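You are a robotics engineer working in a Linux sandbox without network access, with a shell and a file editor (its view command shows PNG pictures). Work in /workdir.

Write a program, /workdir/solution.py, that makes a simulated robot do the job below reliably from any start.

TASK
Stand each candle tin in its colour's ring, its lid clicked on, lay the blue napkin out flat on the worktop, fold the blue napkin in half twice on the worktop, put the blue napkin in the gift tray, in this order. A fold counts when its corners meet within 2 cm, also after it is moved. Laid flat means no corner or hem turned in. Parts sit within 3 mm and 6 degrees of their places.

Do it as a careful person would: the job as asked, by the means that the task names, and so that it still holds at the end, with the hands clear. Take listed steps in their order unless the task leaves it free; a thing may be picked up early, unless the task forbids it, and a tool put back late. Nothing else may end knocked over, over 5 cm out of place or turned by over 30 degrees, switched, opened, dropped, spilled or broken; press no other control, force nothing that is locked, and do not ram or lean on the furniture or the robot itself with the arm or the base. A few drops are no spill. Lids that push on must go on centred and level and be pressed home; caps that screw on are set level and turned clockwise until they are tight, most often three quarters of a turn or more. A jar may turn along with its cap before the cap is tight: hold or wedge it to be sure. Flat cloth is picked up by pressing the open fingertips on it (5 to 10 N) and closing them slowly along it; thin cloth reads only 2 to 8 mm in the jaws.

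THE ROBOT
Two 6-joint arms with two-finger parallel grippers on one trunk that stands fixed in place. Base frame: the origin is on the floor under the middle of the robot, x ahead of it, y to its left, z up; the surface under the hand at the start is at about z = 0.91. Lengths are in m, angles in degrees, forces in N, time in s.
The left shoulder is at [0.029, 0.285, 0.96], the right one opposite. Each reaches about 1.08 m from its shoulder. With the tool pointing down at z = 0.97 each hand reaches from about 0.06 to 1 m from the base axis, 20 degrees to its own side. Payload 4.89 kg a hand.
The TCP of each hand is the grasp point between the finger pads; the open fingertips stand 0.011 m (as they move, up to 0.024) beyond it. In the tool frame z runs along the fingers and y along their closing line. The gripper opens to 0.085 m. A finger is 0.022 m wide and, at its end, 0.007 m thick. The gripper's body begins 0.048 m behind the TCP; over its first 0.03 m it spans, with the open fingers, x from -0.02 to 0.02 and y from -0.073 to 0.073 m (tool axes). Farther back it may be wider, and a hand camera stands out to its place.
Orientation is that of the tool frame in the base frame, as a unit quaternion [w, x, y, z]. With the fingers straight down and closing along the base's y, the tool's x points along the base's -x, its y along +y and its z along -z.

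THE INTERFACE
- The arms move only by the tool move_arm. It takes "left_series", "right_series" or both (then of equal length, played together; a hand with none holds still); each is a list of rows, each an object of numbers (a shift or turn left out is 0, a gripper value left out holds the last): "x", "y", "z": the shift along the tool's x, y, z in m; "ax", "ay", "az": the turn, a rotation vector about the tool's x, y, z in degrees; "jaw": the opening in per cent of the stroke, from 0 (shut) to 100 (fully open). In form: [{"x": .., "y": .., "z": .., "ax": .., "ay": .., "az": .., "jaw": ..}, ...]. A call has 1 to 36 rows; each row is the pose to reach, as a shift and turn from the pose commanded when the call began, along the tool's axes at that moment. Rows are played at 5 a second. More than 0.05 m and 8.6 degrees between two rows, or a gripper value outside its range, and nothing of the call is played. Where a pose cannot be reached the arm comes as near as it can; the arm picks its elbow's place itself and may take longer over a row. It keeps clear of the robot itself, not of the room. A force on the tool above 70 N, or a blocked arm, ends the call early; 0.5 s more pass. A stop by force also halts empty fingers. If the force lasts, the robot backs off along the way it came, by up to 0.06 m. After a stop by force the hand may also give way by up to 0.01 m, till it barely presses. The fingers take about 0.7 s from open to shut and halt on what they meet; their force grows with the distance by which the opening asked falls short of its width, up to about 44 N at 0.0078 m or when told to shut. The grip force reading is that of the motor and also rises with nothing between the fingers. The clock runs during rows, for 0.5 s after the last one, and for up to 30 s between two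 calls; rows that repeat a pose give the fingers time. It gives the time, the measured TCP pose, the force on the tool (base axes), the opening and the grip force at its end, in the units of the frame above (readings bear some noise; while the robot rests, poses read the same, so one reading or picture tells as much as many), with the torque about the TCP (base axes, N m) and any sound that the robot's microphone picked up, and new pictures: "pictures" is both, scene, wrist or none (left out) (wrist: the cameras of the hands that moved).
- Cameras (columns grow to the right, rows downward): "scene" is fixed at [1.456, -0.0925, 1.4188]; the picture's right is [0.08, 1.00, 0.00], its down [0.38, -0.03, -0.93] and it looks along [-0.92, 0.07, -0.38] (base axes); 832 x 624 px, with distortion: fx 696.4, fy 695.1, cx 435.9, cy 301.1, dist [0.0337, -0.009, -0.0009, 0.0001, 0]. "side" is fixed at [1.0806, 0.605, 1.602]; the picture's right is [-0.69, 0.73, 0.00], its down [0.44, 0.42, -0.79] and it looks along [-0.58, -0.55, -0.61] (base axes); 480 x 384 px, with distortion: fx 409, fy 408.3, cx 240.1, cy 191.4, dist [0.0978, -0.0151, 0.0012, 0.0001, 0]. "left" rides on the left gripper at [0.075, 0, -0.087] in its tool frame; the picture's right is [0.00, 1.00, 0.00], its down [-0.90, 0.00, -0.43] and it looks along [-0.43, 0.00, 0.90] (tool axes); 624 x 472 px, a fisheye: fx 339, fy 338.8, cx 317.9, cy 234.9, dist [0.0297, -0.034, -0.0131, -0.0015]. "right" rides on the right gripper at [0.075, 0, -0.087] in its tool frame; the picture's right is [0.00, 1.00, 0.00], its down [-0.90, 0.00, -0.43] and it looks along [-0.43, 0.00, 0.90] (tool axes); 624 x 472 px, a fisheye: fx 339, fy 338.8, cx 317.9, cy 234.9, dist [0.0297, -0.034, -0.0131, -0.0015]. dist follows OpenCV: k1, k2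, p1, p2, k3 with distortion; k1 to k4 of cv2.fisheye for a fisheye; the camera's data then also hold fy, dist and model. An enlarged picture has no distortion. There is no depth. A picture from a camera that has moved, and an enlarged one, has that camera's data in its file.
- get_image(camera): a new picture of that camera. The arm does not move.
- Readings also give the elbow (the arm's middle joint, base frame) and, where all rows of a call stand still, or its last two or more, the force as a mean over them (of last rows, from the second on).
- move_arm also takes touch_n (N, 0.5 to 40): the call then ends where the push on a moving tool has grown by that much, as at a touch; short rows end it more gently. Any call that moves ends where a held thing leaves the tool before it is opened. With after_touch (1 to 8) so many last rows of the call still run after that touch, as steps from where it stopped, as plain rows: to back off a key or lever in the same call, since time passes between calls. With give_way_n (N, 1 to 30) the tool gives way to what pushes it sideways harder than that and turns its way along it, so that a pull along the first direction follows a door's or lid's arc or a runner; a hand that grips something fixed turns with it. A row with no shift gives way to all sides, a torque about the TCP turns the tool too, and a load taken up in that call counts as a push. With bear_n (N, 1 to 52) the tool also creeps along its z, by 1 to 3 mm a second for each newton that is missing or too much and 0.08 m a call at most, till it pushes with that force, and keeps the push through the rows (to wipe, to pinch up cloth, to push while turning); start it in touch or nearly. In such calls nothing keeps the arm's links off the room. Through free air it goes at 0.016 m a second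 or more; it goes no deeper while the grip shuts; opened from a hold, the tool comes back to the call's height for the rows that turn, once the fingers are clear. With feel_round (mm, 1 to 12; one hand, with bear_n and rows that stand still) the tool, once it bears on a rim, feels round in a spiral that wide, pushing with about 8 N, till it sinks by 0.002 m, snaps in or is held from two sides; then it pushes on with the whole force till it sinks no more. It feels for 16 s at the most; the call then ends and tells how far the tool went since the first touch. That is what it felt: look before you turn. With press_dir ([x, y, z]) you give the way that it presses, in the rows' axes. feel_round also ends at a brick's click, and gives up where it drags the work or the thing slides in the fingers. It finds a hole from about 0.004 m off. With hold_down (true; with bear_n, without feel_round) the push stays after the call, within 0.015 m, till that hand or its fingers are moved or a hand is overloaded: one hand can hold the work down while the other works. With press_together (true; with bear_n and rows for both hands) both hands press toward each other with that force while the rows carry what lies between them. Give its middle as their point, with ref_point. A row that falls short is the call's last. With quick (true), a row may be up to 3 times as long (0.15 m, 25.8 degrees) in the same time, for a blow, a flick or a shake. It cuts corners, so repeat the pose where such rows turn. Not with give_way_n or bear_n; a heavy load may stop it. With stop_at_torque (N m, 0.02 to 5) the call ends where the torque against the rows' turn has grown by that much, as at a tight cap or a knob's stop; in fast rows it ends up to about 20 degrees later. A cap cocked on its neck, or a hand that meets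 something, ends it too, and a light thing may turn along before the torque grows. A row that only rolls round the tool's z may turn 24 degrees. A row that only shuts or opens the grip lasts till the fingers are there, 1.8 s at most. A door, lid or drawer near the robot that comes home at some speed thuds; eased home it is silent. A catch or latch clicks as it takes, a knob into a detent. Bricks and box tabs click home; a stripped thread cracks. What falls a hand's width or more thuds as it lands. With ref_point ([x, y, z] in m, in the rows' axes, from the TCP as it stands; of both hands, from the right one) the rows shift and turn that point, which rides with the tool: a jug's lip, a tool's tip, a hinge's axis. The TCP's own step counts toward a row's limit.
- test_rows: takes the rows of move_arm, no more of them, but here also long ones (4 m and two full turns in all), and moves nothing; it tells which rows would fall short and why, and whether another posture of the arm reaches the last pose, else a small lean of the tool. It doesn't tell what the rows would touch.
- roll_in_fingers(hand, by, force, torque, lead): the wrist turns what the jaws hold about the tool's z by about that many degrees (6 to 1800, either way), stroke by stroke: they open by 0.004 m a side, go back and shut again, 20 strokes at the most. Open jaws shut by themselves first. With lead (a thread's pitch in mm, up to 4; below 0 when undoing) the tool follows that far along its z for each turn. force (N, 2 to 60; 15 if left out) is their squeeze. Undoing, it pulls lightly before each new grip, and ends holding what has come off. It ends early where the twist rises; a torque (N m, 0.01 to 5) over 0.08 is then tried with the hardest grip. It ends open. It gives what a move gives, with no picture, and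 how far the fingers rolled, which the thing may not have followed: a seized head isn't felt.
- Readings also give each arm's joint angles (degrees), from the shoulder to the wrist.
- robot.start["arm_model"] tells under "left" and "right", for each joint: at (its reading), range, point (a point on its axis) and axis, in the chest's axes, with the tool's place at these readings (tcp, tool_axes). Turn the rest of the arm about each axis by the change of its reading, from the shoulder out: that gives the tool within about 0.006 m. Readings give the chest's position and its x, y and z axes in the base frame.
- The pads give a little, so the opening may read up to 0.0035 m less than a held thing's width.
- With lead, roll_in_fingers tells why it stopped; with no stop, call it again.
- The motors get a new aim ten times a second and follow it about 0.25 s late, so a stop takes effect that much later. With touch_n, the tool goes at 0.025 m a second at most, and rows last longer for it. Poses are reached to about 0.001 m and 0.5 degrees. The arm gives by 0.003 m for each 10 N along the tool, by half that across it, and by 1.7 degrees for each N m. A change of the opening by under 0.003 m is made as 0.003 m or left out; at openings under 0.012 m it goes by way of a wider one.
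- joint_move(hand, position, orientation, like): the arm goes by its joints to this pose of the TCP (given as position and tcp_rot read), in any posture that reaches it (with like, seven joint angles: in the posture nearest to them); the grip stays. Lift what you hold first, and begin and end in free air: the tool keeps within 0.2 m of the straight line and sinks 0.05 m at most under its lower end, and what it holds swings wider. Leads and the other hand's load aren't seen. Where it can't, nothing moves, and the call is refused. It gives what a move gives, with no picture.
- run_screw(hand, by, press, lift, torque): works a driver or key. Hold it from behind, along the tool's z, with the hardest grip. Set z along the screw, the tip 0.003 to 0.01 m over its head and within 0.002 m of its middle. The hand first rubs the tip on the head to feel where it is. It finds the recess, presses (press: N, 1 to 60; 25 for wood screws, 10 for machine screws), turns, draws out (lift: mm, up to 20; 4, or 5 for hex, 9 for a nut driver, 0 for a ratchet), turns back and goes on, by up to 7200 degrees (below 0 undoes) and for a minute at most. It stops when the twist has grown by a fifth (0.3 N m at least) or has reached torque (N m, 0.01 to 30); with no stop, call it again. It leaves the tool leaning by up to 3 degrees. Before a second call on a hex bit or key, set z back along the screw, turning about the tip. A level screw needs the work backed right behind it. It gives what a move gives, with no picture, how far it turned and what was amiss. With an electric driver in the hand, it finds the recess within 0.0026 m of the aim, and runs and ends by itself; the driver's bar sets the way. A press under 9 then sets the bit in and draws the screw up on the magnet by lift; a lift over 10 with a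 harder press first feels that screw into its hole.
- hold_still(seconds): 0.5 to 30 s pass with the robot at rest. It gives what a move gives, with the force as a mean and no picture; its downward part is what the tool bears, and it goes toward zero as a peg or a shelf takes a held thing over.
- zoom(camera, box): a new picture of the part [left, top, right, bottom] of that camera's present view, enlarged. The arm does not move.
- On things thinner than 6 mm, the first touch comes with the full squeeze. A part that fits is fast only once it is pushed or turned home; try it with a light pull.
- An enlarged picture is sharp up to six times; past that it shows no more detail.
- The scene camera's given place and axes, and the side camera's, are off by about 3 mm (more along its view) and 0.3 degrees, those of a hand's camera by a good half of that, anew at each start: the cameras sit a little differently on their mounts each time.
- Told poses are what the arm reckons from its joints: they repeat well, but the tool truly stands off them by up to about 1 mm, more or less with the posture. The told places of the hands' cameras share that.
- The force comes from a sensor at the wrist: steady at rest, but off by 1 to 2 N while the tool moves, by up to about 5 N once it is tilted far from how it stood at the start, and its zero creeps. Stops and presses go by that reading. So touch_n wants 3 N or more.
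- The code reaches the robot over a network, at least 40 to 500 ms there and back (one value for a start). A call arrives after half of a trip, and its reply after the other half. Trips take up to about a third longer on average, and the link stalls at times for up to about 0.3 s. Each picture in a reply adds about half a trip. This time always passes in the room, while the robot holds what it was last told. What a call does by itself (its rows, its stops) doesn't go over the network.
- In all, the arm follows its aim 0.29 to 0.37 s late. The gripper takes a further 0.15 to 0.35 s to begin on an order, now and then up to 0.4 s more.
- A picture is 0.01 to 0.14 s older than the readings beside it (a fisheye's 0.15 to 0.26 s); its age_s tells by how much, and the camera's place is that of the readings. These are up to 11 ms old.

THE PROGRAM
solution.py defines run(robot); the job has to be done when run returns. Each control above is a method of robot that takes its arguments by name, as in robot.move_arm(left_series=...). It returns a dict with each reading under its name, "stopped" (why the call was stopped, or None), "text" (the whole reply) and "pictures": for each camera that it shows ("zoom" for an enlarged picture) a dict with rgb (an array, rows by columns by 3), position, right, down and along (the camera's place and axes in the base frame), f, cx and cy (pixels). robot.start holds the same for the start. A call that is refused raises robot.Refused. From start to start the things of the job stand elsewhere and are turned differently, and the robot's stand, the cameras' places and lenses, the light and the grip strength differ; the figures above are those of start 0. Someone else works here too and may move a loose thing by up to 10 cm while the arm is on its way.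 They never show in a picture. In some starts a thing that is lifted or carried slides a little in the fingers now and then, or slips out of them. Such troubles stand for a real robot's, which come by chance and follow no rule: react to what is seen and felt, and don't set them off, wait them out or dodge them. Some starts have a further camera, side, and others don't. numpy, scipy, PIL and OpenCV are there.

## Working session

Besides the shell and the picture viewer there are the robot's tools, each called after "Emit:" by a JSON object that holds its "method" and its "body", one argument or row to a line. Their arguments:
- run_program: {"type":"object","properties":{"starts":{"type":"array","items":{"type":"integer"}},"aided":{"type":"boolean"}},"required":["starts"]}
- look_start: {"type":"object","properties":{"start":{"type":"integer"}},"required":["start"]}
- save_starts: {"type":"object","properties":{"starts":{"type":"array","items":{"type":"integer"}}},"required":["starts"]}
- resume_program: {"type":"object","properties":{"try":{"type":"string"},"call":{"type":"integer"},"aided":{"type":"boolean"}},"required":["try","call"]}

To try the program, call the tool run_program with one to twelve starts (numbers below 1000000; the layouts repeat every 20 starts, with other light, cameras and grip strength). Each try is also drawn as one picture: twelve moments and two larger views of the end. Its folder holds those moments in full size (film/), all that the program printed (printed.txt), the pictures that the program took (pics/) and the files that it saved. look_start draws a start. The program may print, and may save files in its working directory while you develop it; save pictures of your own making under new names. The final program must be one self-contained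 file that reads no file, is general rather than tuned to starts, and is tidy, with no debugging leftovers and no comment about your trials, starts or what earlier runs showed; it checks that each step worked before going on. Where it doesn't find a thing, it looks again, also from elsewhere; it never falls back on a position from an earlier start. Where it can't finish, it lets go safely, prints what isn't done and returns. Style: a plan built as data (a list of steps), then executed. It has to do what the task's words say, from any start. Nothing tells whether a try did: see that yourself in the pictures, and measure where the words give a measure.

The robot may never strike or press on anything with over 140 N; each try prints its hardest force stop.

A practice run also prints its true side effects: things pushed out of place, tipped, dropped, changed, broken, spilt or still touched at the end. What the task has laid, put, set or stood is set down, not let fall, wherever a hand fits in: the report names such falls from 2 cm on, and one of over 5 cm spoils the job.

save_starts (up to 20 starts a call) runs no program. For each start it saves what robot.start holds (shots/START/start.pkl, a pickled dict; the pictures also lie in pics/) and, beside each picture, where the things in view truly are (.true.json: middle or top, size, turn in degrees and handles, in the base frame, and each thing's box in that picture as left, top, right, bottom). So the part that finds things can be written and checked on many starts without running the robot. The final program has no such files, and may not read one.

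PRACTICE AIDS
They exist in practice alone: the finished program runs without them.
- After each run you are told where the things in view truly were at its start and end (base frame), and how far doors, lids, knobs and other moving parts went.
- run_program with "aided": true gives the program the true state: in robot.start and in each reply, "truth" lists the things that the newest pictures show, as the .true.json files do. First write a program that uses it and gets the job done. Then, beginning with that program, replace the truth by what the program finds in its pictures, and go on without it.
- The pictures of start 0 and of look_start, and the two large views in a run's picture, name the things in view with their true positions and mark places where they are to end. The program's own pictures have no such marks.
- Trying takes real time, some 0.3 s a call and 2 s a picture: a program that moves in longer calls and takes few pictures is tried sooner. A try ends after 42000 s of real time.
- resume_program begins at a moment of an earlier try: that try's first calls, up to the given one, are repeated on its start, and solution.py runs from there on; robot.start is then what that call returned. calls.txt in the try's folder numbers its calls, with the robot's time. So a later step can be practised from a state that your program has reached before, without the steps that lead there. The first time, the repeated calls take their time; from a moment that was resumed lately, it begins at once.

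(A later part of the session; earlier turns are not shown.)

```bash
cd /workdir && sed -n 1,520p solution.py
```

```text
"""Pack the gift tray: tins into their rings, lids on, napkin flattened, folded twice and put in."""
import itertools
from collections import namedtuple

import cv2
import numpy as np
from scipy import ndimage, optimize
from scipy.spatial.transform import Rotation

TABLE = 0.91
HANDS = ('left', 'right')
SIDE = {'left': 1, 'right': -1}

# A round thing: its height, its outer radius, and its visible edges as (radius, depth under its top).
Shape = namedtuple('Shape', 'height radius edges')
TIN = Shape(0.034, 0.025, ((0.0241, 0.0), (0.0250, 0.0)))
LID = Shape(0.012, 0.028, ((0.0261, 0.0), (0.0275, 0.0013)))
RING = Shape(0.008, 0.030, ((0.0298, 0.0), (0.0272, 0.0), (0.0259, 0.008)))
COLOURS = {'teal': (-0.6, 0.0), 'orange': (0.2, -0.8), 'purple': (0.2, 0.6), 'pink': (0.2, 0.1)}  # as tints
NAPKIN = 0.29  # its side
STRIPE = 0.007  # width of its white stripes; one of them runs along an edge

# The gift tray, from the middle of its four rings.
SLOTS = np.array([[-0.048, -0.037], [-0.048, 0.037], [0.048, -0.037], [0.048, 0.037]])
NAPKIN_BED = np.array([0.0, -0.173])
TRAY_HALF, TRAY_END = 0.103, -0.273
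TRAY_FLOOR = TABLE + 0.005
RING_TOP = TRAY_FLOOR + RING.height
TIN_TOP = TRAY_FLOOR + TIN.height
LID_TOP = TIN_TOP + 0.002


class Trouble(Exception):
    """A step did not work out."""


class Rumpled(Trouble):
    """The napkin is out of shape and has to be laid flat again."""


def unit(v):
    v = np.asarray(v, float)
    return v / np.linalg.norm(v)


def apart(a, b):
    """Distance on the worktop."""
    return float(np.hypot(a[0] - b[0], a[1] - b[1]))


def at(xy, z):
    return np.array([xy[0], xy[1], z], float)


def heading(v):
    return float(np.degrees(np.arctan2(v[1], v[0])))


def turned(v, degrees):
    c, s = np.cos(np.radians(degrees)), np.sin(np.radians(degrees))
    return np.asarray(v, float) @ np.array([[c, s], [-s, c]])


# ---------------------------------------------------------------- pictures

def project(pic, points):
    """Pixel coordinates of base-frame points."""
    d = np.asarray(points, float) - pic['position']
    x, y, z = d @ pic['right'], d @ pic['down'], d @ pic['along']
    if pic.get('model') == 'fisheye':
        k, r = pic['dist'], np.maximum(np.hypot(x, y), 1e-9)
        t = np.minimum(np.arctan2(r, z), 1.25)
        scale = t * (1 + k[0] * t ** 2 + k[1] * t ** 4 + k[2] * t ** 6 + k[3] * t ** 8) / r
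    else:
        scale = 1 / np.maximum(z, 1e-6)
    return np.stack([pic['f'] * x * scale + pic['cx'], pic.get('fy', pic['f']) * y * scale + pic['cy']], -1)


def sample(pic, image, points):
    """Values of an image of this picture's size at a two-dimensional array of base-frame points."""
    uv = project(pic, points).astype(np.float32)
    return cv2.remap(image, uv[..., 0], uv[..., 1], cv2.INTER_LINEAR, borderMode=cv2.BORDER_REPLICATE)


class TopView:
    """A picture redrawn on a level plane; rows run along x and columns along y."""

    def __init__(self, pic, centre, half, z, step=0.001):
        self.step = step
        self.origin = np.asarray(centre[:2], float) - half
        n = np.round(2 * np.broadcast_to(half, 2) / step).astype(int) + 1
        self.xy = self.origin + step * np.stack(np.mgrid[:n[0], :n[1]], -1)
        points = np.dstack([self.xy, np.full(n, z)])
        self.rgb = sample(pic, pic['rgb'], points).astype(np.float32)
        uv = project(pic, points)
        size = np.array(pic['rgb'].shape[1::-1])
        self.seen = np.all((uv > 1) & (uv < size - 2), -1)

    def pixel(self, xy):
        return (np.asarray(xy, float) - self.origin) / self.step

    def value(self, image, xy):
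        return ndimage.map_coordinates(image, np.moveaxis(self.pixel(xy), -1, 0), order=1, mode='nearest')

    def roundness(self, radius):
        """For each pixel, how much of a circle of this radius about it lies along an edge (0 to 1)."""
        tone = cv2.GaussianBlur(np.log(self.rgb + 20), (0, 0), 0.001 / self.step)
        gx, gy = (g * (0.001 / self.step) for g in np.gradient(tone, axis=(0, 1)))
        xx, xy, yy = (gx * gx).sum(-1), (gx * gy).sum(-1), (gy * gy).sum(-1)
        weight = self.seen / (xx + yy + 0.025 ** 2)
        total = np.zeros(xx.shape, np.float32)
        angles = np.linspace(0, 2 * np.pi, 36, endpoint=False)
        for a in angles:
            along = ((xx - yy) * np.cos(2 * a) + 2 * xy * np.sin(2 * a)) * weight
            shift = np.float32([[1, 0, -radius * np.sin(a) / self.step], [0, 1, -radius * np.cos(a) / self.step]])
            total += cv2.warpAffine(along.astype(np.float32), shift, total.shape[::-1])
        return total / len(angles)

    def colours(self, xy, inner, outer):
        r = np.linalg.norm(self.xy - xy[:2], axis=-1)
        return self.rgb[(r >= inner) & (r <= outer)]


def fit_circle(pic, guess, shape, reach=0.007, depth=0.008, hinge=None):
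    """Fit a round thing near the guess. Gives the middle of its top (the height follows from its size),
    its tilt about the hinge axis in degrees, and how clearly it stands out (0 to 1)."""
    angles = np.linspace(0, 2 * np.pi, 72, endpoint=False)
    spokes = np.stack([np.cos(angles), np.sin(angles), 0 * angles], -1)
    rim = np.concatenate([spokes * r - [0, 0, drop] for r, drop in shape.edges])
    out = np.tile(spokes, (len(shape.edges), 1))
    ray = guess - pic['position']
    axes = np.array([[1, 0, 0], [0, 1, 0], ray / ray[2]])
    tone = np.log(pic['rgb'].astype(np.float32) + 20)

    def scorer(width):
        soft = cv2.GaussianBlur(tone, (0, 0), max(0.7 * width * pic['f'] / np.linalg.norm(ray), 0.5))

        def score(shifts, tilt=0.0):
            lean = Rotation.identity() if hinge is None else Rotation.from_rotvec(hinge * tilt, degrees=True)
            points = (guess + np.atleast_2d(shifts) @ axes)[:, None] + lean.apply(rim)
            jump = sample(pic, soft, points + out * width) - sample(pic, soft, points - out * width)
            jump = np.linalg.norm(jump, axis=-1)
            return (jump / (jump + 0.15)).mean(-1)
        return score

    def layers(side, high, step):
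        xy, heights = np.arange(-side, side + 1e-9, step), np.arange(-high, high + 1e-9, 3 * step)
        return [np.array(list(itertools.product(xy, xy, [z]))) for z in heights]

    coarse, fine = scorer(0.0007), scorer(0.00025)
    wide, close = layers(reach, depth, 0.0007), np.concatenate(layers(0.001, 0.003, 0.00025))
    fits = []
    for tilt in (0,) if hinge is None else range(-12, 13, 3):
        shifts = np.concatenate([layer[np.argmax(coarse(layer, tilt))] + close for layer in wide])
        first = np.append(shifts[np.argmax(fine(shifts, tilt))] * 1000, tilt)
        simplex = first + np.vstack([np.zeros(4), np.diag([0.2, 0.2, 0.6, 1.0])])
        fits.append(optimize.minimize(lambda v: -fine(v[:3] / 1000, v[3])[0], first, method='Nelder-Mead',
                                      options=dict(initial_simplex=simplex, xatol=0.05, fatol=1e-4)))
    best = min(fits, key=lambda fit: fit.fun)
    shift, tilt = best.x[:3] / 1000, 0.0 if hinge is None else best.x[3]
    beside = np.median(fine(shift + 0.0035 * spokes[::6], tilt))
    return guess + shift @ axes, tilt, float(1 - beside / max(-best.fun, 1e-6))


# ---------------------------------------------------------------- finding things

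def tint(pixels):
    """Log ratios red/green and blue/green: they do not depend on how bright the light is."""
    r, g, b = np.median(pixels, 0) + 1
    return np.log([r / g, b / g])


def colour_of(shade):
    """Name of a tint; bare metal counts as pale."""
    red, blue = shade
    tests = {'teal': red < -0.12, 'purple': blue > 0.18, 'orange': blue < -0.5, 'pink': red + 0.6 * blue > 0.09}
    return next((colour for colour, fits in tests.items() if fits), 'pale')


def find_discs(pic, centre, half):
    """The tins and lids in view, each placed as it would be at the height of a tin and of a lid."""
    z = TABLE + (TIN.height + LID.height) / 2
    view = TopView(pic, centre, half, z)
    score = np.maximum(view.roundness(0.025), view.roundness(0.0265))
    grey = np.log(view.rgb.mean(-1) + 20)
    pattern = np.abs(cv2.GaussianBlur(grey, (0, 0), 1.5) - cv2.GaussianBlur(grey, (0, 0), 4))
    discs = []
    for i, j in sorted(np.argwhere((score > 0.5) & (score == ndimage.maximum_filter(score, 9))),
                       key=lambda ij: -score[tuple(ij)]):
        xy = view.xy[i, j]
        plain = np.median(pattern[np.linalg.norm(view.xy - xy, axis=-1) < 0.016]) < 0.02
        if plain and all(apart(xy, other.seen) > 0.04 for other in discs):
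            discs.append(Disc(at(xy, z), pic['position'], tint(view.colours(xy, 0.005, 0.018))))
    return discs


class Disc(namedtuple('Disc', 'seen eye shade')):
    """A round top along the line of sight from the eye through the point where it was seen."""

    def top(self, z):
        """Where it is if it is at this height."""
        ray = self.seen - self.eye
        return self.eye + ray * (z - self.eye[2]) / ray[2]


def disc_at(xy):
    return Disc(at(xy, TABLE), at(xy, TABLE + 1), None)


def find_tipped(pic, centre, half, colour, step, least):
    """A tin of this colour on its side, told by the oblong of its label, which has to stand out by least:
    the label's middle and the way to the open end, which has a band of bare metal. None if there is no such tin."""
    view = TopView(pic, centre, half, TABLE + 0.045, step)
    tone = np.log(view.rgb + 20)
    shade = tone[..., ::2] - tone[..., 1:2]
    strength = ndimage.median_filter(shade @ unit(COLOURS[colour]), round(0.014 / step))  # without rings and lettering
    napkin = morphed(view, blue(view), cv2.MORPH_DILATE, 0.008) > 0
    strength[napkin] = np.median(strength[~napkin]) if not napkin.all() else 0
    n = round(0.035 / step)
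    offsets = step * np.stack(np.mgrid[-n:n + 1, -n:n + 1], -1)

    def mean(angle, middle, size):
        inside = np.all(np.abs(turned(offsets, -angle) - middle) < np.divide(size, 2), -1)
        return cv2.filter2D(strength, -1, inside / inside.sum())

    def contrast(angle):
        around = [mean(angle, (0.014 * way, 0), (0.006, 0.04)) for way in (-1, 1)]
        around += [mean(angle, (0, 0.027 * way), (0.018, 0.006)) for way in (-1, 1)]
        return (mean(angle, (0, 0), (0.019, 0.044)) - np.max(around, 0)) * view.seen

    scores = np.array([contrast(angle) for angle in range(0, 180, 5)])
    k, i, j = np.unravel_index(scores.argmax(), scores.shape)

    def band(angle, run):
        xy = view.xy[i, j] + turned(np.stack(np.mgrid[0:0.006:0.001, -0.02:0.02:0.001], -1) + [run, 0], angle)
        return np.array([view.value(shade[..., channel], xy).mean(0) for channel in (0, 1)])

    def bareness(angle):
        """How much the band just beside the label differs from what lies beyond the tin."""
        return np.linalg.norm(band(angle, 0.014) - band(angle, 0.027), axis=0).mean()

    return (view.xy[i, j], turned([1, 0], max(5 * k, 5 * k + 180, key=bareness))) if scores.max() > least else None


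def find_slots(pic, centre, half, filled, turn):
    """Middle and turn of the pattern of four rings; filled tells which of them hold a tin."""
    views = [TopView(pic, centre, half, z) for z in (RING_TOP, TIN_TOP)]
    maps = [(views[0].roundness(0.030) + views[0].roundness(0.026)) / 2, views[1].roundness(0.026)]
    maps = [ndimage.maximum_filter(m, 3) for m in maps]
    xy, best = views[0].xy[::2, ::2], (0.0, None, None)
    for angle in turn + np.arange(-30, 31, 1.5):
        score = np.mean([views[0].value(maps[full], xy + slot) for full, slot in zip(filled, turned(SLOTS, angle))], 0)
        if score.max() > best[0]:
            best = (score.max(), xy.reshape(-1, 2)[score.argmax()], angle)
    return best[1:] if best[0] > 0.45 else None


def ring_colours(pic, places):
    """The colour of each ring, as the sharing out of the four colours that fits best."""
    shades = np.array([tint(TopView(pic, xy, 0.04, RING_TOP, 0.0005).colours(xy, 0.027, 0.0293)) for xy in places])
    return max(itertools.permutations(COLOURS), key=lambda order: np.sum(shades * [COLOURS[c] for c in order]))


def find_edge(pic, beyond):
    """x of the worktop's front edge: the longest sharp line across, short of the given point."""
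    view = TopView(pic, beyond - [0.05, 0], (0.07, 0.12), TABLE)
    tone = cv2.GaussianBlur(np.log(view.rgb + 20), (0, 0), 1)
    jump = np.median(np.linalg.norm(np.gradient(tone, axis=0), axis=-1) * view.seen, axis=1)
    lines = np.flatnonzero((jump > 0.5 * jump.max()) & (jump == ndimage.maximum_filter1d(jump, 7)))
    return view.xy[lines[-1], 0, 0]


def morphed(view, mask, operation, size):
    n = 2 * int(size / view.step / 2) + 1
    return cv2.morphologyEx(mask, operation, cv2.getStructuringElement(cv2.MORPH_ELLIPSE, (n, n)), borderValue=0)


def blue(view):
    """Mask of the napkin's blue in a top view, with the white stripes between filled in."""
    r, g, b = np.moveaxis(cv2.GaussianBlur(view.rgb, (0, 0), 0.001 / view.step), -1, 0)
    mask = (((b - r) / (b + r + 10) > 0.06) & (b > 1.02 * g) & (g > r) & view.seen).astype(np.uint8)
    patches, _ = ndimage.label(morphed(view, mask, cv2.MORPH_OPEN, 0.003))
    speck = np.bincount(patches.ravel())[patches] * view.step ** 2 < 0.008 ** 2
    return morphed(view, ((patches > 0) & ~speck).astype(np.uint8), cv2.MORPH_CLOSE, 0.015)


def outline(view, mask):
    """Anticlockwise outline of the largest patch of the mask, or None if it is too small for the napkin."""
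    contours, _ = cv2.findContours(mask, cv2.RETR_EXTERNAL, cv2.CHAIN_APPROX_NONE)
    largest = max(contours, key=cv2.contourArea, default=None)
    if largest is None or cv2.contourArea(largest) * view.step ** 2 < 0.006:
        return None
    points = view.xy[largest[:, 0, 1], largest[:, 0, 0]]
    return points if cv2.contourArea(points.astype(np.float32), True) > 0 else points[::-1]


def stripe_field(view, mask):
    """For each pixel the way that the stripes run nearby, as a complex number with twice their angle."""
    tone = cv2.GaussianBlur(np.log((view.rgb[..., 0] + 10) / (view.rgb[..., 2] + 10)), (0, 0), 0.001 / view.step)
    gx, gy = np.gradient(tone)
    inside = cv2.distanceTransform(mask, cv2.DIST_L2, 3) * view.step > 0.004
    across = (gx + 1j * gy) ** 2 * inside
    sigma = 0.008 / view.step
    return -ndimage.gaussian_filter(across, sigma) / (ndimage.gaussian_filter(np.abs(across), sigma) + 1e-12)


def stripe_turn(view, mask):
    """The way that the stripes run on the whole, in degrees from the base's y."""
    return np.degrees(np.angle(-np.sum(stripe_field(view, mask) * mask))) / 2


# A corner of the napkin, with the ways along its hem and into the cloth.
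Corner = namedtuple('Corner', 'xy along inward')


def find_hem(view, mask, facing):
    """The two ends of the longest stretch of the outline that the stripes run into.
    Of two such stretches, the one facing the given way is preferred."""
    points = outline(view, morphed(view, mask, cv2.MORPH_CLOSE, 0.06))
    arc = np.append(0, np.cumsum(np.linalg.norm(np.diff(points, axis=0), axis=1)))
    steps = np.arange(0, arc[-1], 0.002)
    line = np.interp(steps, arc, points @ [1, 1j])
    n, field = len(line), stripe_field(view, mask)

    def chord(back, on):
        way = np.roll(line, -on) - np.roll(line, back)
        return way / np.abs(way)

    def plane(z):
        return np.stack([z.real, z.imag], -1)

    inward = 1j * chord(3, 3)
    stripes = view.value(field, plane(line + 0.008 * inward))
    crossing = np.append(0, np.cumsum(np.tile((stripes * inward.conj() ** 2).real, 3))) * 0.002
    bend = np.minimum(np.angle(chord(0, 15) / chord(15, 0)), 1.7)
    first, length = np.mgrid[n:2 * n, 35:min(150, int(0.42 * n))]
    last = first + length
    beside = crossing[first] - crossing[first - 15] + crossing[last + 15] - crossing[last]
    score = crossing[last] - crossing[first] - beside + 0.03 * (bend[first % n] + bend[last % n]) + 0.0007 * length
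    score += 0.25 * (1j * (line[first % n] - line[last % n]) * complex(*facing).conjugate()).real
    corners = []
    for i, way in ((first.flat[score.argmax()] % n, 1), (last.flat[score.argmax()] % n, -1)):
        ahead, behind = chord(0, 12)[i], -chord(12, 0)[i]
        middle = ahead * np.exp(0.5j * (np.angle(behind / ahead) % (2 * np.pi)))
        near = line[np.arange(i - 6, i + 7) % n]
        tip = near[np.argmin((near / middle).real)]
        corners.append(Corner(*map(plane, (tip, middle * 1j ** (-way / 2), middle * 1j ** (way / 2)))))
    return corners


def sharp_corner(points, before, corner, after):
    """Where the two edges of the outline that run up to a corner would meet."""
    normals, offsets = [], []
    for neighbour in (before, after):
        way = unit(neighbour - corner + 1e-9)
        run, aside = (points - corner) @ way, (points - corner) @ turned(way, 90)
        edge = points[(run > 0.025) & (run < 0.08) & (np.abs(aside) < 0.025)]
        if len(edge) < 10:
            return corner
        normals.append(np.linalg.svd(edge - edge.mean(0))[2][1])
        offsets.append(normals[-1] @ edge.mean(0))
    meeting = np.linalg.lstsq(normals, offsets, rcond=None)[0]
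    return meeting if apart(meeting, corner) < 0.035 else corner


class Cloth:
    """The napkin as seen from above. Its corners are in the order near left, near right, far right, far left."""

    def __init__(self, view, mask, points):
        self.view, self.mask, self.points = view, mask, points
        box = cv2.boxPoints(cv2.minAreaRect(points.astype(np.float32) * 1000)) / 1000
        self.centre = box.mean(0).astype(float)
        self.turn = (heading(box[1] - box[0]) + 45) % 90 - 45
        signs = np.array([[-1, 1], [-1, -1], [1, -1], [1, 1]])
        rough = points[np.argmax(turned(points, -self.turn) @ signs.T, axis=0)]
        self.corners = np.array([sharp_corner(points, rough[k - 1], rough[k], rough[k - 3]) for k in range(4)])
        self.sides = np.linalg.norm(np.roll(self.corners, -1, axis=0) - self.corners, axis=1)
        self.area = cv2.contourArea(points.astype(np.float32))
        self.heart = view.xy.reshape(-1, 2)[cv2.distanceTransform(mask, cv2.DIST_L2, 3).argmax()]  # well within it
        self.blunt = np.array([apart(self.nearest(corner), corner) for corner in self.corners])
        quad = self.corners.astype(np.float32)
        self.bulge = max(abs(cv2.pointPolygonTest(quad, tuple(map(float, p)), True)) for p in points[::3])

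    def nearest(self, xy):
        """The point of the outline next to xy."""
        return self.points[np.argmin(np.linalg.norm(self.points - xy, axis=1))]

    def middle_of(self, side):
        """The middle of the side that runs from this corner to the next."""
        return self.nearest((self.corners[side] + self.corners[side - 3]) / 2)

    def whiteness(self, side):
        """How much more blue light a narrow band just outside this side gives than the cloth and the worktop beside it."""
        a, b = self.corners[side], self.corners[side - 3]
        out = turned(unit(b - a), -90)
        reach, along = (self.points - a) @ out, (self.points - a) @ unit(b - a) / apart(a, b)
        edge = self.points[(np.abs(reach) < 0.02) & (np.abs(along - 0.5) < 0.4)]
        tone = np.log(self.view.rgb[..., 2] + 10)
        within, near, far = (self.view.value(tone, edge[:, None] + np.linspace(*band, 9)[:, None] * out).mean(1)
                             for band in ((-0.009, -0.005), (0, 0.008), (0.012, 0.016)))
        return np.median(near - (within + far) / 2)


def find_end(pic, guess):
    """The left corner and the turn of the end of the doubled napkin that lies near the guess, or None."""
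    view = TopView(pic, guess + [0.01, 0], (0.04, 0.13), TABLE + 0.002)
    mask = blue(view)
    if mask.sum() * view.step ** 2 < 0.003:
        return None
    turn = stripe_turn(view, mask)
    points = turned(view.xy[mask > 0], -turn)
    corner = np.percentile(points[:, 0], 1), np.percentile(points[:, 1], 99.5)
    return turned(corner, turn), turn

# ---------------------------------------------------------------- arms and cameras

DOWN = Rotation.from_quat([0, 1, 0, 0])
STROKE = 0.085
STRAIGHT = 0.81  # the most that upper arm and forearm may span


def pose(xyz, yaw=0.0, lean=(0.0, 0.0)):
    """A tool pose: the TCP, the turn about the upright, and the lean about base x and y, in degrees."""
    return np.array([*xyz, yaw, *lean], float)


def attitude(p):
    return Rotation.from_rotvec([p[4], p[5], 0], degrees=True) * Rotation.from_euler('z', p[3], degrees=True) * DOWN


def posed(xyz, rotation, near):
    """The pose with this attitude, its turn about the upright taken next to near."""
    turn = rotation * DOWN.inv()
    yaw = np.degrees(2 * np.arctan2(*turn.as_quat()[2:]))
    lean = (turn * Rotation.from_euler('z', -yaw, degrees=True)).as_rotvec(degrees=True)
    return pose(xyz, (yaw - near + 180) % 360 - 180 + near, lean[:2])


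def shifted(p, x=0.0, y=0.0, z=0.0):
    return p + [x, y, z, 0, 0, 0]


def raised(p, z):
    return shifted(p, z=z - p[2])


def fingertips(width):
    """How far the fingertips stand beyond the TCP at this opening."""
    return 0.011 + 0.057 * (np.sqrt(1 - (width / 0.114 - 0.087) ** 2) - 0.755)


def shoulder(hand):
    return np.array([0.06, 0.42 * SIDE[hand]])


def span(hand, p):
    """Distance from the shoulder joint to the wrist joint at this pose."""
    along = attitude(p).apply([0, 0, 1.0])
    wrist = p[:3] - 0.242 * along - at(shoulder(hand), 0.96)
    swing = np.arctan2(wrist[1], wrist[0]) + SIDE[hand] * np.arcsin(0.134 / np.hypot(wrist[0], wrist[1]))
    ahead, across = np.array([[np.cos(swing), np.sin(swing), 0], [-np.sin(swing), np.cos(swing), 0]])
    wrist = wrist - 0.1 * unit(np.cross(along, across))
    return np.hypot(wrist @ ahead, wrist[2])


def reaches(hand, *poses, spare=0.0):
    return all(span(hand, p) < STRAIGHT - spare for p in poses)


def by_tips(tips, width, yaw, lean=(0.0, 0.0), splay=0.0):
    """The pose that has the point midway between the fingertips at tips.
    Splay tilts the hand toward its camera and leaves the pads in their planes."""
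    p = posed(tips, attitude(pose(tips, yaw, lean)) * Rotation.from_euler('y', -splay, degrees=True), yaw)
    return shifted(p, *-attitude(p).apply([0, 0, fingertips(width)]))


def within_reach(hand, p):
    """The pose, leaning away from the shoulder as far as it has to for the arm to get there."""
    outward = unit(p[:2] - shoulder(hand))
    leaning = (p + [0, 0, 0, 0, outward[1] * lean, -outward[0] * lean] for lean in range(0, 46, 3))
    return next((q for q in leaning if reaches(hand, q)), p)


class Arms:
    """Moves the arms through poses in the base frame and keeps track of the poses last commanded."""

    def __init__(self, robot):
        self.robot = robot
        self.state = dict(robot.start)
        self.clicks = 0  # how many have been heard
        self.aim = {hand: pose((0, 0, 0)) for hand in HANDS}
        self.aim = {hand: self.measured(hand) for hand in HANDS}

    def measured(self, hand):
        w, x, y, z = self.state[hand + '_tcp_rot']
        return posed(self.state[hand + '_position'], Rotation.from_quat([x, y, z, w]), self.aim[hand][3])

    def width(self, hand):
        return self.state[hand + '_width']

    def force(self, hand):
        return np.array(self.state[hand + '_contact_force'], float)

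    def _play(self, paths, options):
        """One call of move_arm; paths gives each hand's (pose, opening) for every row."""
        series = {}
        for hand, path in paths.items():
            back = attitude(self.aim[hand]).inv()
            series[hand + '_series'] = rows = []
            for p, width in path:
                values = [*back.apply(p[:3] - self.aim[hand][:3]), *(back * attitude(p)).as_rotvec(degrees=True)]
                rows.append(dict(zip(('x', 'y', 'z', 'ax', 'ay', 'az'), map(float, values))))
                if width is not None:
                    rows[-1]['jaw'] = float(np.clip(100 * width / STROKE, 0, 100))
        reply = self.robot.move_arm(**series, **options)
        self.state.update(reply)
        self.clicks += any('heard' in line and ('snap' in line or 'click' in line) for line in reply['text'].split('\n'))
        for hand, path in paths.items():
            now, meant = self.measured(hand), path[-1][0]
            if 'feel_round' not in options:
```

```bash
cd /workdir && sed -n 521,1020p solution.py
```

```text
                turn, give = attitude(now), [0.00015, 0.00015, 0.00045 if 'bear_n' in options else 0.0003]
                now[:3] -= turn.apply(turn.inv().apply(self.force(hand)) * give)
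            if reply['stopped'] or 'bear_n' in options or np.linalg.norm((now - meant)[:3]) > 0.004:
                self.aim[hand] = now
            elif not np.allclose(meant, self.aim[hand]):
                self.aim[hand] = (now + meant) / 2
        return reply

    def short(self, goals):
        return any(np.linalg.norm((self.aim[hand] - goal)[:3]) > 0.01 for hand, goal in goals.items())

    def play(self, paths, **options):
        """Plays the rows in as few calls as may be, and gives the last reply."""
        count, first = max(map(len, paths.values())), 0
        paths = {hand: path + path[-1:] * (count - len(path)) for hand, path in paths.items()}
        while True:
            last = min(first + 36, count)
            while any(np.abs(p - self.aim[hand])[3:].sum() > 170 for hand in paths for p, _ in paths[hand][first:last]):
                last -= 1
            reply = self._play({hand: path[first:last] for hand, path in paths.items()}, options)
            if reply['stopped'] or last == count or self.short({h: path[last - 1][0] for h, path in paths.items()}):
                return reply
            first = last

    def move(self, goals, step=0.045, width=None, rest=0, **options):
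        """Takes each hand of goals through its pose or list of poses, in step with the other."""
        goals = {hand: np.atleast_2d(way) for hand, way in goals.items()}
        now = {hand: self.aim[hand] for hand in goals}
        paths = {hand: [] for hand in goals}
        for leg in range(max(map(len, goals.values()))):
            moves = {hand: way[min(leg, len(way) - 1)] - now[hand] for hand, way in goals.items()}
            rows = int(max(max(np.linalg.norm(m[:3]) / step, (abs(m[3]) + np.hypot(*m[4:])) / 8)
                           for m in moves.values())) + 1
            for hand, m in moves.items():
                paths[hand] += [(now[hand] + m * (row + 1) / rows, width) for row in range(rows)]
                now[hand] = now[hand] + m
        return self.play({hand: path + path[-1:] * rest for hand, path in paths.items()}, **options)

    def go(self, goals, **options):
        """A move that nothing should stop."""
        reply = self.move(goals, **options)
        if reply['stopped']:
            raise Trouble(reply['stopped'].split(';')[0])
        if self.short({hand: np.atleast_2d(way)[-1] for hand, way in goals.items()}):
            raise Trouble('the arm did not get there')
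        return reply

    def grip(self, hands, width, rows=3):
        return self.play({hand: [(self.aim[hand], width)] * rows for hand in hands})

    def bear(self, hand, force, rows=4, **options):
        return self.play({hand: [(self.aim[hand], None)] * rows}, bear_n=force, **options)


class Eyes:
    """The hand cameras. Their pictures are given with the camera's place as calibrated."""

    def __init__(self, robot, arms):
        self.robot, self.arms = robot, arms
        self.error = {hand: np.zeros(3) for hand in HANDS}
        self.mount, self.sight, self.lens = {}, {}, {}
        for hand in HANDS:
            pic, p = self._as_arrays(robot.start['pictures'][hand]), arms.measured(hand)
            back = attitude(p).inv()
            self.mount[hand] = back.apply(pic['position'] - p[:3])
            self.sight[hand] = back.apply(unit(pic['along'] - 0.28 * pic['down']))  # middle of the view above the fingers
            self.lens[hand] = dict(pic, **{axis: back.apply(pic[axis]) for axis in ('right', 'down', 'along')})

    @staticmethod
    def _as_arrays(pic):
        return dict(pic, **{key: np.array(pic[key], float) for key in ('position', 'right', 'down', 'along')})

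    def _corrected(self, hand, pic):
        pic = self._as_arrays(pic)
        pic['position'] += attitude(self.arms.measured(hand)).apply(self.error[hand])
        return pic

    def picture(self, hand):
        return self._corrected(hand, self.robot.get_image(camera=hand)['pictures'][hand])

    def close_up(self, hand, point, half=0.045):
        """An enlarged picture of what lies within half of the point."""
        p, lens = self.arms.measured(hand), self.lens[hand]
        local = attitude(p).inv().apply(point - p[:3])
        size = np.array(lens['rgb'].shape[1::-1])
        r = min(half * lens['f'] / np.linalg.norm(local - self.mount[hand]), size[1] / 2 - 1)
        middle = np.clip(project(dict(lens, position=self.mount[hand]), local), r, size - r)
        box = [int(v) for v in (*(middle - r), *(middle + r))]
        return self._corrected(hand, self.robot.zoom(camera=hand, box=box)['pictures']['zoom'])

    def over(self, hand, xy, z, yaw):
        """The pose at TCP height z that has the camera straight over xy."""
        return pose(at(xy - attitude(pose((0, 0, 0), yaw)).apply(self.mount[hand])[:2], z), yaw)

    def viewpoint(self, hand, xy, height):
        """A pose within reach from which the camera, this high over the worktop, has xy in the middle of its view."""
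        outward = unit(xy - shoulder(hand))
        for lean in range(0, 50, 5):
            p = pose((0, 0, 0), 0, (outward[1] * lean, -outward[0] * lean))
            ray = attitude(p).apply(self.sight[hand])
            p[:3] = at(xy, TABLE) + ray * height / ray[2] - attitude(p).apply(self.mount[hand])
            if reaches(hand, p, spare=0.01):
                break
        return p


# ---------------------------------------------------------------- the bench

SAFE = 1.03  # TCP height at which empty fingers pass over everything in the work area


class Bench:
    """The robot, and what is known about the things on the worktop."""

    def __init__(self, robot):
        self.arms = Arms(robot)
        self.eyes = Eyes(robot, self.arms)
        self.tray, self.tray_turn = None, 0.0
        self.middle = None  # of the free part of the worktop, across
        self.edge = None  # x of the worktop's front edge
        self.ring_colours = ()
        self.filled = [False] * len(SLOTS)
        self.discs = []
        self.last_held = None  # the hand and the place at which the one now being dealt with was last held
        self.next_up = None  # one that was left at a known spot and is to be taken from there
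        self.napkin = np.zeros((0, 2))
        self.cloth = None
        self.white_far = True  # whether the white edge is at the far end of the doubled napkin
        self.creased = False  # whether the napkin has been folded, and so tends to stay doubled
        self.misses = 0  # pinches in a row that did not take the hem
        self.hem_faces = (0, 0)  # the way that the napkin's loose hem was left, if known

    def slots(self):
        return self.tray + turned(SLOTS, self.tray_turn)

    def travel(self, hand, goal, **options):
        """Takes an empty hand to the goal over the top of things, the other hand out of its way."""
        other = HANDS[hand == 'left']
        ways = {hand: goal}
        if SIDE[other] * (self.arms.aim[other][1] - goal[1]) < 0.4:
            y = SIDE[other] * max(SIDE[other] * goal[1] + 0.42, 0.35)
            ways[other] = pose((0.5, np.clip(y, -0.7, 0.7), 1.15))
        rising = {h: within_reach(h, raised(self.arms.aim[h], SAFE)) for h in ways if self.arms.aim[h][2] < SAFE - 0.025}
        if rising:
            self.arms.go(rising)
        self.arms.go(ways, rest=1, **options)

    def look_down(self, hand, xy, height):
        self.travel(hand, self.eyes.viewpoint(hand, xy, height), width=STROKE)
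        return self.eyes.picture(hand)

    def survey_tray(self):
        """Finds the tray's rings, looking from further places if need be."""
        first = np.array([0.6, 0.45]) if self.tray is None else self.tray
        for offset in ((0, 0), (0, -0.2), (0.12, 0.15), (-0.12, 0)):
            pic = self.look_down('left', first + offset, 0.42)
            found = find_slots(pic, first + offset, 0.26, self.filled, self.tray_turn)
            if found:
                self.tray, self.tray_turn = found
                return pic
        raise Trouble('the gift tray is not to be seen')

    def is_loose(self, disc):
        """Whether the disc lies in the work area, and is neither an empty ring nor something put in its place."""
        x, y = disc.seen[:2] - [self.edge, self.tray[1]]
        in_place = any(apart(disc.top(TIN_TOP if full else RING_TOP), slot) < (0.012 if full else 0.008)
                       for slot, full in zip(self.slots(), self.filled))
        return -1.17 < y < 0.1 and 0 < x < (0.42 if y < -0.32 else 0.25) and not in_place

    def look_over(self, hand, xy):
        """Notes where the loose things round xy are, and gives the picture."""
        pic = self.look_down(hand, xy, 0.43)
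        for disc in filter(self.is_loose, find_discs(pic, xy, (0.25, 0.36))):
            if all(apart(disc.seen, other.seen) > 0.035 for other in self.discs):
                self.discs.append(disc)
        view = TopView(pic, (self.edge + 0.17, self.middle), 0.3, TABLE + 0.015, 0.002)
        cloth = outline(view, blue(view))
        if cloth is not None and abs(cloth[:, 1].mean() - xy[1]) < 0.4:
            self.napkin = cloth[::3]
        return pic

    def survey_discs(self, wanted):
        """Finds the loose tins and lids, from one place after another till wanted(discs) picks one."""
        x, y = self.edge + 0.17, self.middle
        places = [('right', (x, y - 0.3)), ('left', (x, y + 0.25)), ('right', (x + 0.08, y - 0.1)),
                  ('right', (x, y - 0.5)), ('left', self.tray)]
        self.discs = []
        for hand, xy in [self.last_held] + places if self.last_held else places:
            self.look_over(hand, xy)
            disc = wanted(self.discs)
            if disc:
                return disc
        raise Trouble('it is not to be seen')

    def room(self, points):
        """Free distance round each point, up to the nearest tin, lid or napkin, or to the tray's side of the worktop."""
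        points = np.atleast_2d(points)[:, :2]
        gaps = [np.maximum(TRAY_END - turned(points - self.tray, -self.tray_turn)[:, 1], 0)]
        gaps += [np.linalg.norm(points - disc.seen[:2], axis=1) - LID.radius for disc in self.discs]
        if len(self.napkin):
            hull = cv2.convexHull(self.napkin.astype(np.float32))
            gaps.append([-cv2.pointPolygonTest(hull, tuple(map(float, p)), True) for p in points])
        return np.min(gaps, axis=0)

    def measure(self, hand, guess, shape, **options):
        """Top of the round thing near the guess, or None if there is none."""
        top, _, clarity = fit_circle(self.eyes.close_up(hand, guess), guess, shape, **options)
        return top if clarity > 0.4 else None

    def calibrate(self, hand, top, shape, yaws):
        """Finds the error in the camera's stated place from two opposite views of one round thing."""
        seen, turns = [], []
        for yaw in yaws:
            self.travel(hand, self.eyes.over(hand, top[:2], SAFE, yaw))
            seen.append(self.measure(hand, top, shape, reach=0.014, depth=0.012))
            turns.append(attitude(self.arms.measured(hand)).as_matrix()[:2, :2])
            if seen[-1] is None:
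                raise Trouble('the thing to calibrate on has gone')
        error = np.append(np.linalg.solve(turns[0] - turns[1], (seen[1] - seen[0])[:2]), np.mean(seen, 0)[2] - top[2])
        if np.linalg.norm(error) > 0.012:
            raise Trouble('the two views disagree')
        self.eyes.error[hand] += error


def get_bearings(bench):
    """Finds the tray, the colours of its rings and the worktop's edge, and calibrates the left camera."""
    bench.survey_tray()
    bench.calibrate('left', at(bench.slots()[0], RING_TOP), RING, (-90, 90))
    pic = bench.look_down('left', bench.tray, 0.24)
    found = find_slots(pic, bench.tray, 0.09, bench.filled, bench.tray_turn)
    if not found:
        raise Trouble('the gift tray has moved')
    bench.tray, bench.tray_turn = found
    tops = [fit_circle(pic, at(xy, RING_TOP), RING, depth=0.002)[0] for xy in bench.slots()]
    bench.ring_colours = ring_colours(pic, [top[:2] for top in tops])
    bench.middle = bench.tray[1] - 0.47
    beyond = np.array([bench.tray[0] - TRAY_HALF, bench.middle + 0.05])
    bench.edge = find_edge(bench.look_down('left', beyond + [0.06, 0], 0.4), beyond)


def calibrate_right(bench):
    def turns(disc):
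        return [bench.eyes.over('right', disc.seen[:2], SAFE, yaw) for yaw in (-90, 90)]

    def tin_within_reach(discs):
        return min((d for d in discs if colour_of(d.shade) != 'pale'), default=None,
                   key=lambda d: max(span('right', p) for p in turns(d)))

    bench.calibrate('right', bench.survey_discs(tin_within_reach).top(TABLE + TIN.height), TIN, (-90, 90))



# ---------------------------------------------------------------- tins and lids

GRIP_DEPTH = {TIN: 0.018, LID: 0.010}  # how far the fingertips reach down the side
TIPPED = 25  # splay of a hand that grips a tin lying on its side

# A round thing in a hand: how far its underside hangs under the TCP, and the hand's splay.
Hold = namedtuple('Hold', 'hand shape hang splay')


def grip_attitude(bench, hand, xy, splays=range(0, 21, 4)):
    """The turn of the hand that leaves the fingers most room beside a thing at xy, and the splay it needs to get there."""
    usual, yaws = (90, range(-40, 131, 10)) if hand == 'left' else (0, range(-90, 91, 10))
    yaws = [yaw for yaw in yaws if abs(yaw - heading(xy[:2] - shoulder(hand))) < 170]  # the wrist turns no farther
    corners = np.array([[x, y] for x in (-0.011, 0.011) for y in (-0.046, 0.046)])
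    room = {yaw: min(bench.room(xy[:2] + turned(corners, yaw)).min(), 0.012) for yaw in yaws}
    merit = {(yaw, splay): room[yaw] - splay / 5e3 - abs(yaw - usual) / 1e5 for yaw in yaws for splay in splays
             if reaches(hand, by_tips(at(xy, SAFE - 0.018), 0.066, yaw, splay=splay))}
    if not merit:
        raise Trouble('it is out of reach')
    return max(merit, key=merit.get)


def holds(arms, hand, shape):
    return abs(arms.width(hand) - 2 * shape.radius + 0.001) < 0.0028


def close_on(arms, hand, goal, shape, slack=0.004):
    """Lowers the open fingers round the thing, to within slack of the goal, and grips it."""
    arms.move({hand: goal}, step=0.01, touch_n=5)
    if arms.measured(hand)[2] > goal[2] + slack:
        raise Trouble('the fingers met something on the way down')
    arms.grip([hand], 2 * shape.radius - 0.01, rows=4)
    if not holds(arms, hand, shape):
        raise Trouble('the fingers did not close on it')


def locate(bench, hand, disc, shape):
    """The top of the round thing under the hand. It may stand on the worktop or, a little aslant, on something else."""
    best, clearest = None, 0.3
    for rise in (0, 0.02, 0.04):
        guess = disc.top(TABLE + shape.height + rise)
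        top, _, clarity = fit_circle(bench.eyes.close_up(hand, guess), guess, shape, reach=0.012, depth=0.014)
        if clarity > clearest and top[2] > TABLE + shape.height - 0.005:
            best, clearest = top, clarity
        if clearest > 0.44:
            break
    if best is None:
        raise Trouble('it is not where it was seen')
    return best


def pick(bench, hand, disc, shape):
    """Grips the round thing from above."""
    arms, opening = bench.arms, 2 * shape.radius + 0.016
    guess = disc.top(TABLE + shape.height)
    yaw, splay = grip_attitude(bench, hand, guess)
    hover = by_tips(at(guess, SAFE - 0.018), opening, yaw, splay=splay)
    bench.travel(hand, hover, width=opening)
    top = locate(bench, hand, disc, shape)
    tips = at(top, top[2] - GRIP_DEPTH[shape] + 0.011 * np.sin(np.radians(splay)))
    goal = by_tips(tips, 2 * shape.radius, yaw, splay=splay)
    arms.go({hand: [raised(goal, SAFE - 0.015), raised(goal, max(top[2], TABLE + TIN.height) + 0.024)]})
    close_on(arms, hand, goal, shape)
    return Hold(hand, shape, arms.measured(hand)[2] - top[2] + shape.height, splay)


def carry(bench, hold, goal):
    """Takes the held thing to the goal, as low as is safe."""
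    arms = bench.arms
    start = arms.aim[hold.hand]
    line = np.linspace(start[:2], goal[:2], 30)
    over_napkin = any(np.linalg.norm(line - p, axis=1).min() < 0.06 for p in bench.napkin)
    z = max(TABLE + (0.075 if over_napkin else 0.055) + hold.hang, goal[2])
    try:
        arms.go({hold.hand: [raised(start, z), raised(goal, z), goal]}, rest=1)
    finally:
        bench.last_held = hold.hand, arms.aim[hold.hand][:2]
    if not holds(arms, hold.hand, hold.shape):
        raise Trouble('it slipped out of the fingers')


def let_go(arms, hand, shape):
    arms.grip([hand], 2 * shape.radius + 0.012)
    arms.go({hand: raised(arms.aim[hand], SAFE)})


def set_down(bench, hold, xy):
    yaw, splay = grip_attitude(bench, hold.hand, xy, [hold.splay])
    goal = raised(by_tips(at(xy, TABLE), 2 * hold.shape.radius, yaw, splay=splay), TABLE + hold.hang)
    carry(bench, hold, shifted(goal, z=0.02))
    bench.arms.move({hold.hand: shifted(goal, z=-0.008)}, step=0.005, touch_n=3)
    let_go(bench.arms, hold.hand, hold.shape)


def shared_spots(bench, step):
    """Spots on the worktop that both hands reach."""
    return np.array([(x, y) for x in np.arange(bench.edge + 0.06, bench.edge + 0.36, step)
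                     for y in np.arange(bench.middle - 0.3, bench.middle + 0.25, step)
                     if (y > bench.middle - 0.17 or x < bench.edge + 0.2)
                     and all(reaches(hand, pose((x, y, SAFE)), spare=0.02) for hand in HANDS)])


def meeting_place(bench):
    """A free spot that both hands reach, as far toward the tray as may be."""
    spots = shared_spots(bench, 0.015)
    return spots[np.argmax(np.minimum(bench.room(spots), 0.065) + 0.02 * spots[:, 1] - 0.01 * spots[:, 0])]


def pick_tipped(bench, hand, xy, colour):
    """Grips the tin that lies on its side at xy; the left hand leans over its open end. None if no tin lies there."""
    arms = bench.arms
    bench.travel(hand, within_reach(hand, bench.eyes.over(hand, xy, SAFE + 0.05, 90 * (hand == 'left'))))
    found = find_tipped(bench.eyes.close_up(hand, at(xy, TABLE + 0.045), 0.07), xy, 0.05, colour, 0.001, 0.22)
    if not found:
        return None
    xy, mouth = found
    swing = heading(xy - shoulder(hand))
    if hand == 'left':
        yaw, splay = swing + np.clip((heading(mouth) - swing) % 360 - 180, -165, 165), TIPPED
    else:
        yaw, splay = (heading(mouth) + 90) % 180 - 90, 0
    goal = by_tips(at(xy + 0.005 * mouth, TABLE + 0.017), 2 * TIN.radius, yaw, splay=splay)
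    if not reaches(hand, raised(goal, SAFE)):
        raise Trouble('it lies on its side, out of reach')
    bench.travel(hand, raised(goal, SAFE), width=2 * TIN.radius + 0.014)
    close_on(arms, hand, goal, TIN, slack=0.01)
    bench.discs = [disc for disc in bench.discs if apart(disc.seen, xy) > 0.04]
    return Hold(hand, TIN, arms.measured(hand)[2] - TABLE, splay)


def stand_up(bench):
    """Gives the tin that lies in the left hand a quarter turn, and stands it where the flat hand has room behind it."""
    arms, here, choices = bench.arms, bench.arms.aim['left'], []
    for xy in shared_spots(bench, 0.03):
        yaw = heading(xy - shoulder('left')) - 140
        goal = by_tips(at(xy + turned([-0.007, 0], yaw), TABLE + 0.017), 2 * TIN.radius, yaw, splay=TIPPED - 90)
        room = bench.room(xy + turned([[run, 0] for run in np.arange(0, 0.21, 0.04)], yaw)).min()
        if xy[1] > -0.12 and reaches('left', goal, shifted(goal, z=0.1), spare=0.02):
            choices.append((min(room, 0.06) - 0.02 * apart(xy, here) - 0.02 * xy[0], xy, goal))
    _, xy, goal = max(choices, key=lambda choice: choice[0])
    bench.last_held = 'left', xy
    arms.go({'right': pose((0.5, -0.55, 1.15)), 'left': within_reach('left', raised(here, SAFE + 0.03))}, step=0.03)
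    arms.go({'left': raised(goal, SAFE + 0.03)}, step=0.03, rest=1)
    arms.move({'left': shifted(goal, z=-0.008)}, step=0.005, touch_n=4)
    if arms.measured('left')[2] > goal[2] + 0.012:
        raise Trouble('the hand met something on the way down')
    let_go(arms, 'left', TIN)
    bench.next_up = disc_at(xy)


def right_if_tipped(bench, colour):
    """Looks whether the tin lies on its side near where it was last held and, if so, stands it up."""
    hand, xy = bench.last_held
    found = find_tipped(bench.look_over(hand, xy), xy, 0.2, colour, 0.002, 0.08)
    standing = any(colour_of(disc.shade) == colour for disc in bench.discs)
    if standing or not found or not bench.is_loose(disc_at(found[0])):
        return
    xy = found[0]
    if not reaches('left', pose(at(xy, SAFE)), spare=0.12):
        hold, xy = pick_tipped(bench, 'right', xy, colour), meeting_place(bench)
        if not hold:
            return
        set_down(bench, hold, xy)
    if pick_tipped(bench, 'left', xy, colour):
        stand_up(bench)


def fetch(bench, shape, wanted):
    """Gets the loose thing that wanted(discs) picks into the left hand, by way of the right hand if need be."""
    disc, bench.next_up = bench.next_up or wanted(bench.discs) or bench.survey_discs(wanted), None
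    bench.discs = [other for other in bench.discs if other is not disc]
    if not reaches('left', pose(at(disc.seen, SAFE)), spare=0.015):
        hold, xy = pick(bench, 'right', disc, shape), meeting_place(bench)
        set_down(bench, hold, xy)
        disc = disc_at(xy)
    return pick(bench, 'left', disc, shape)


def seat(bench, hold, slot, host, host_top, seated_top):
    """Lowers the thing in the left hand into or onto its host in the tray, till its top is at seated_top."""
    arms, shape, yaw = bench.arms, hold.shape, 90 + bench.tray_turn
    view = bench.eyes.over('left', bench.slots()[slot], LID_TOP + 0.014 + hold.hang, yaw)
    carry(bench, hold, view)
    for _ in range(3):
        target = bench.measure('left', at(bench.slots()[slot], host_top), host, reach=0.012, depth=0.004)
        if target is None:
            break
        bench.tray = bench.tray + (target[:2] - bench.slots()[slot])
        now = arms.measured('left')
        hinge = attitude(now).apply([0, 1, 0])
        guess = now[:3] + [0, 0, shape.height - hold.hang]
        top, tilt, clarity = fit_circle(bench.eyes.close_up('left', guess), guess, shape, depth=0.012, hinge=hinge)
        if clarity < 0.38:
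            break
        goal = pose((0, 0, 0), yaw, -tilt * hinge[:2])
        goal[:3] = at(target, seated_top) - (attitude(goal) * attitude(now).inv()).apply(top - now[:3])
        above = shifted(goal, z=host_top + shape.height - seated_top + 0.004)
        bench.next_up = disc_at(target)
        arms.go({'left': [raised(above, view[2]), above]}, step=0.03, rest=1)
        miss = above - arms.measured('left')
        end = shifted(arms.aim['left'] + miss, z=goal[2] - above[2] - 0.004)
        arms.move({'left': [arms.aim['left'] + miss, end]}, step=0.003, touch_n=4)
        if arms.measured('left')[2] > goal[2] + 0.005:
            arms.bear('left', 8, feel_round=3)
        if arms.measured('left')[2] < goal[2] + 0.005:
            return
        arms.go({'left': [raised(arms.aim['left'], view[2]), view]}, rest=1)
    bench.next_up = None
    set_down(bench, hold, meeting_place(bench))
    bench.survey_tray()
    raise Trouble('it did not go into its place')


def check_seated(bench, slot, shape, z):
    """Looks down on the slot, where the thing's top should be at height z; gives that top."""
    xy = bench.slots()[slot]
    bench.travel('left', bench.eyes.over('left', xy, SAFE, 90 + bench.tray_turn))
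    top = bench.measure('left', at(xy, z), shape, depth=0.014)
    if top is None or abs(top[2] - z) > 0.006 or apart(top, xy) > 0.005:
        raise Trouble('it does not sit in its place')
    return top


def stand_tin(bench, colour):
    def wanted(discs):
        all_seen = len(discs) + sum(bench.filled) >= 2 * len(SLOTS)  # then it is among them, however pale it looks
        alike = [disc for disc in discs if colour_of(disc.shade) in (colour, all_seen and 'pale')]
        return max(alike, key=lambda disc: disc.shade @ COLOURS[colour], default=None)

    if bench.last_held and not bench.next_up:
        right_if_tipped(bench, colour)
    slot = bench.ring_colours.index(colour)
    hold = fetch(bench, TIN, wanted)
    seat(bench, hold, slot, RING, RING_TOP, TIN_TOP)
    let_go(bench.arms, 'left', TIN)
    check_seated(bench, slot, TIN, TIN_TOP)
    bench.filled[slot], bench.last_held, bench.next_up = True, None, None


def close_tin(bench, colour):
    """Sets a lid on the tin and presses it, first in the grip and then with the fingertips, till it is heard to click."""
    arms, slot = bench.arms, bench.ring_colours.index(colour)
    hold = fetch(bench, LID, lambda discs: max(discs, key=lambda d: d.seen[1], default=None))
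    clicks = arms.clicks
    seat(bench, hold, slot, TIN, TIN_TOP, LID_TOP)
    arms.bear('left', 15)
    let_go(arms, 'left', LID)
    top = check_seated(bench, slot, LID, LID_TOP)
```

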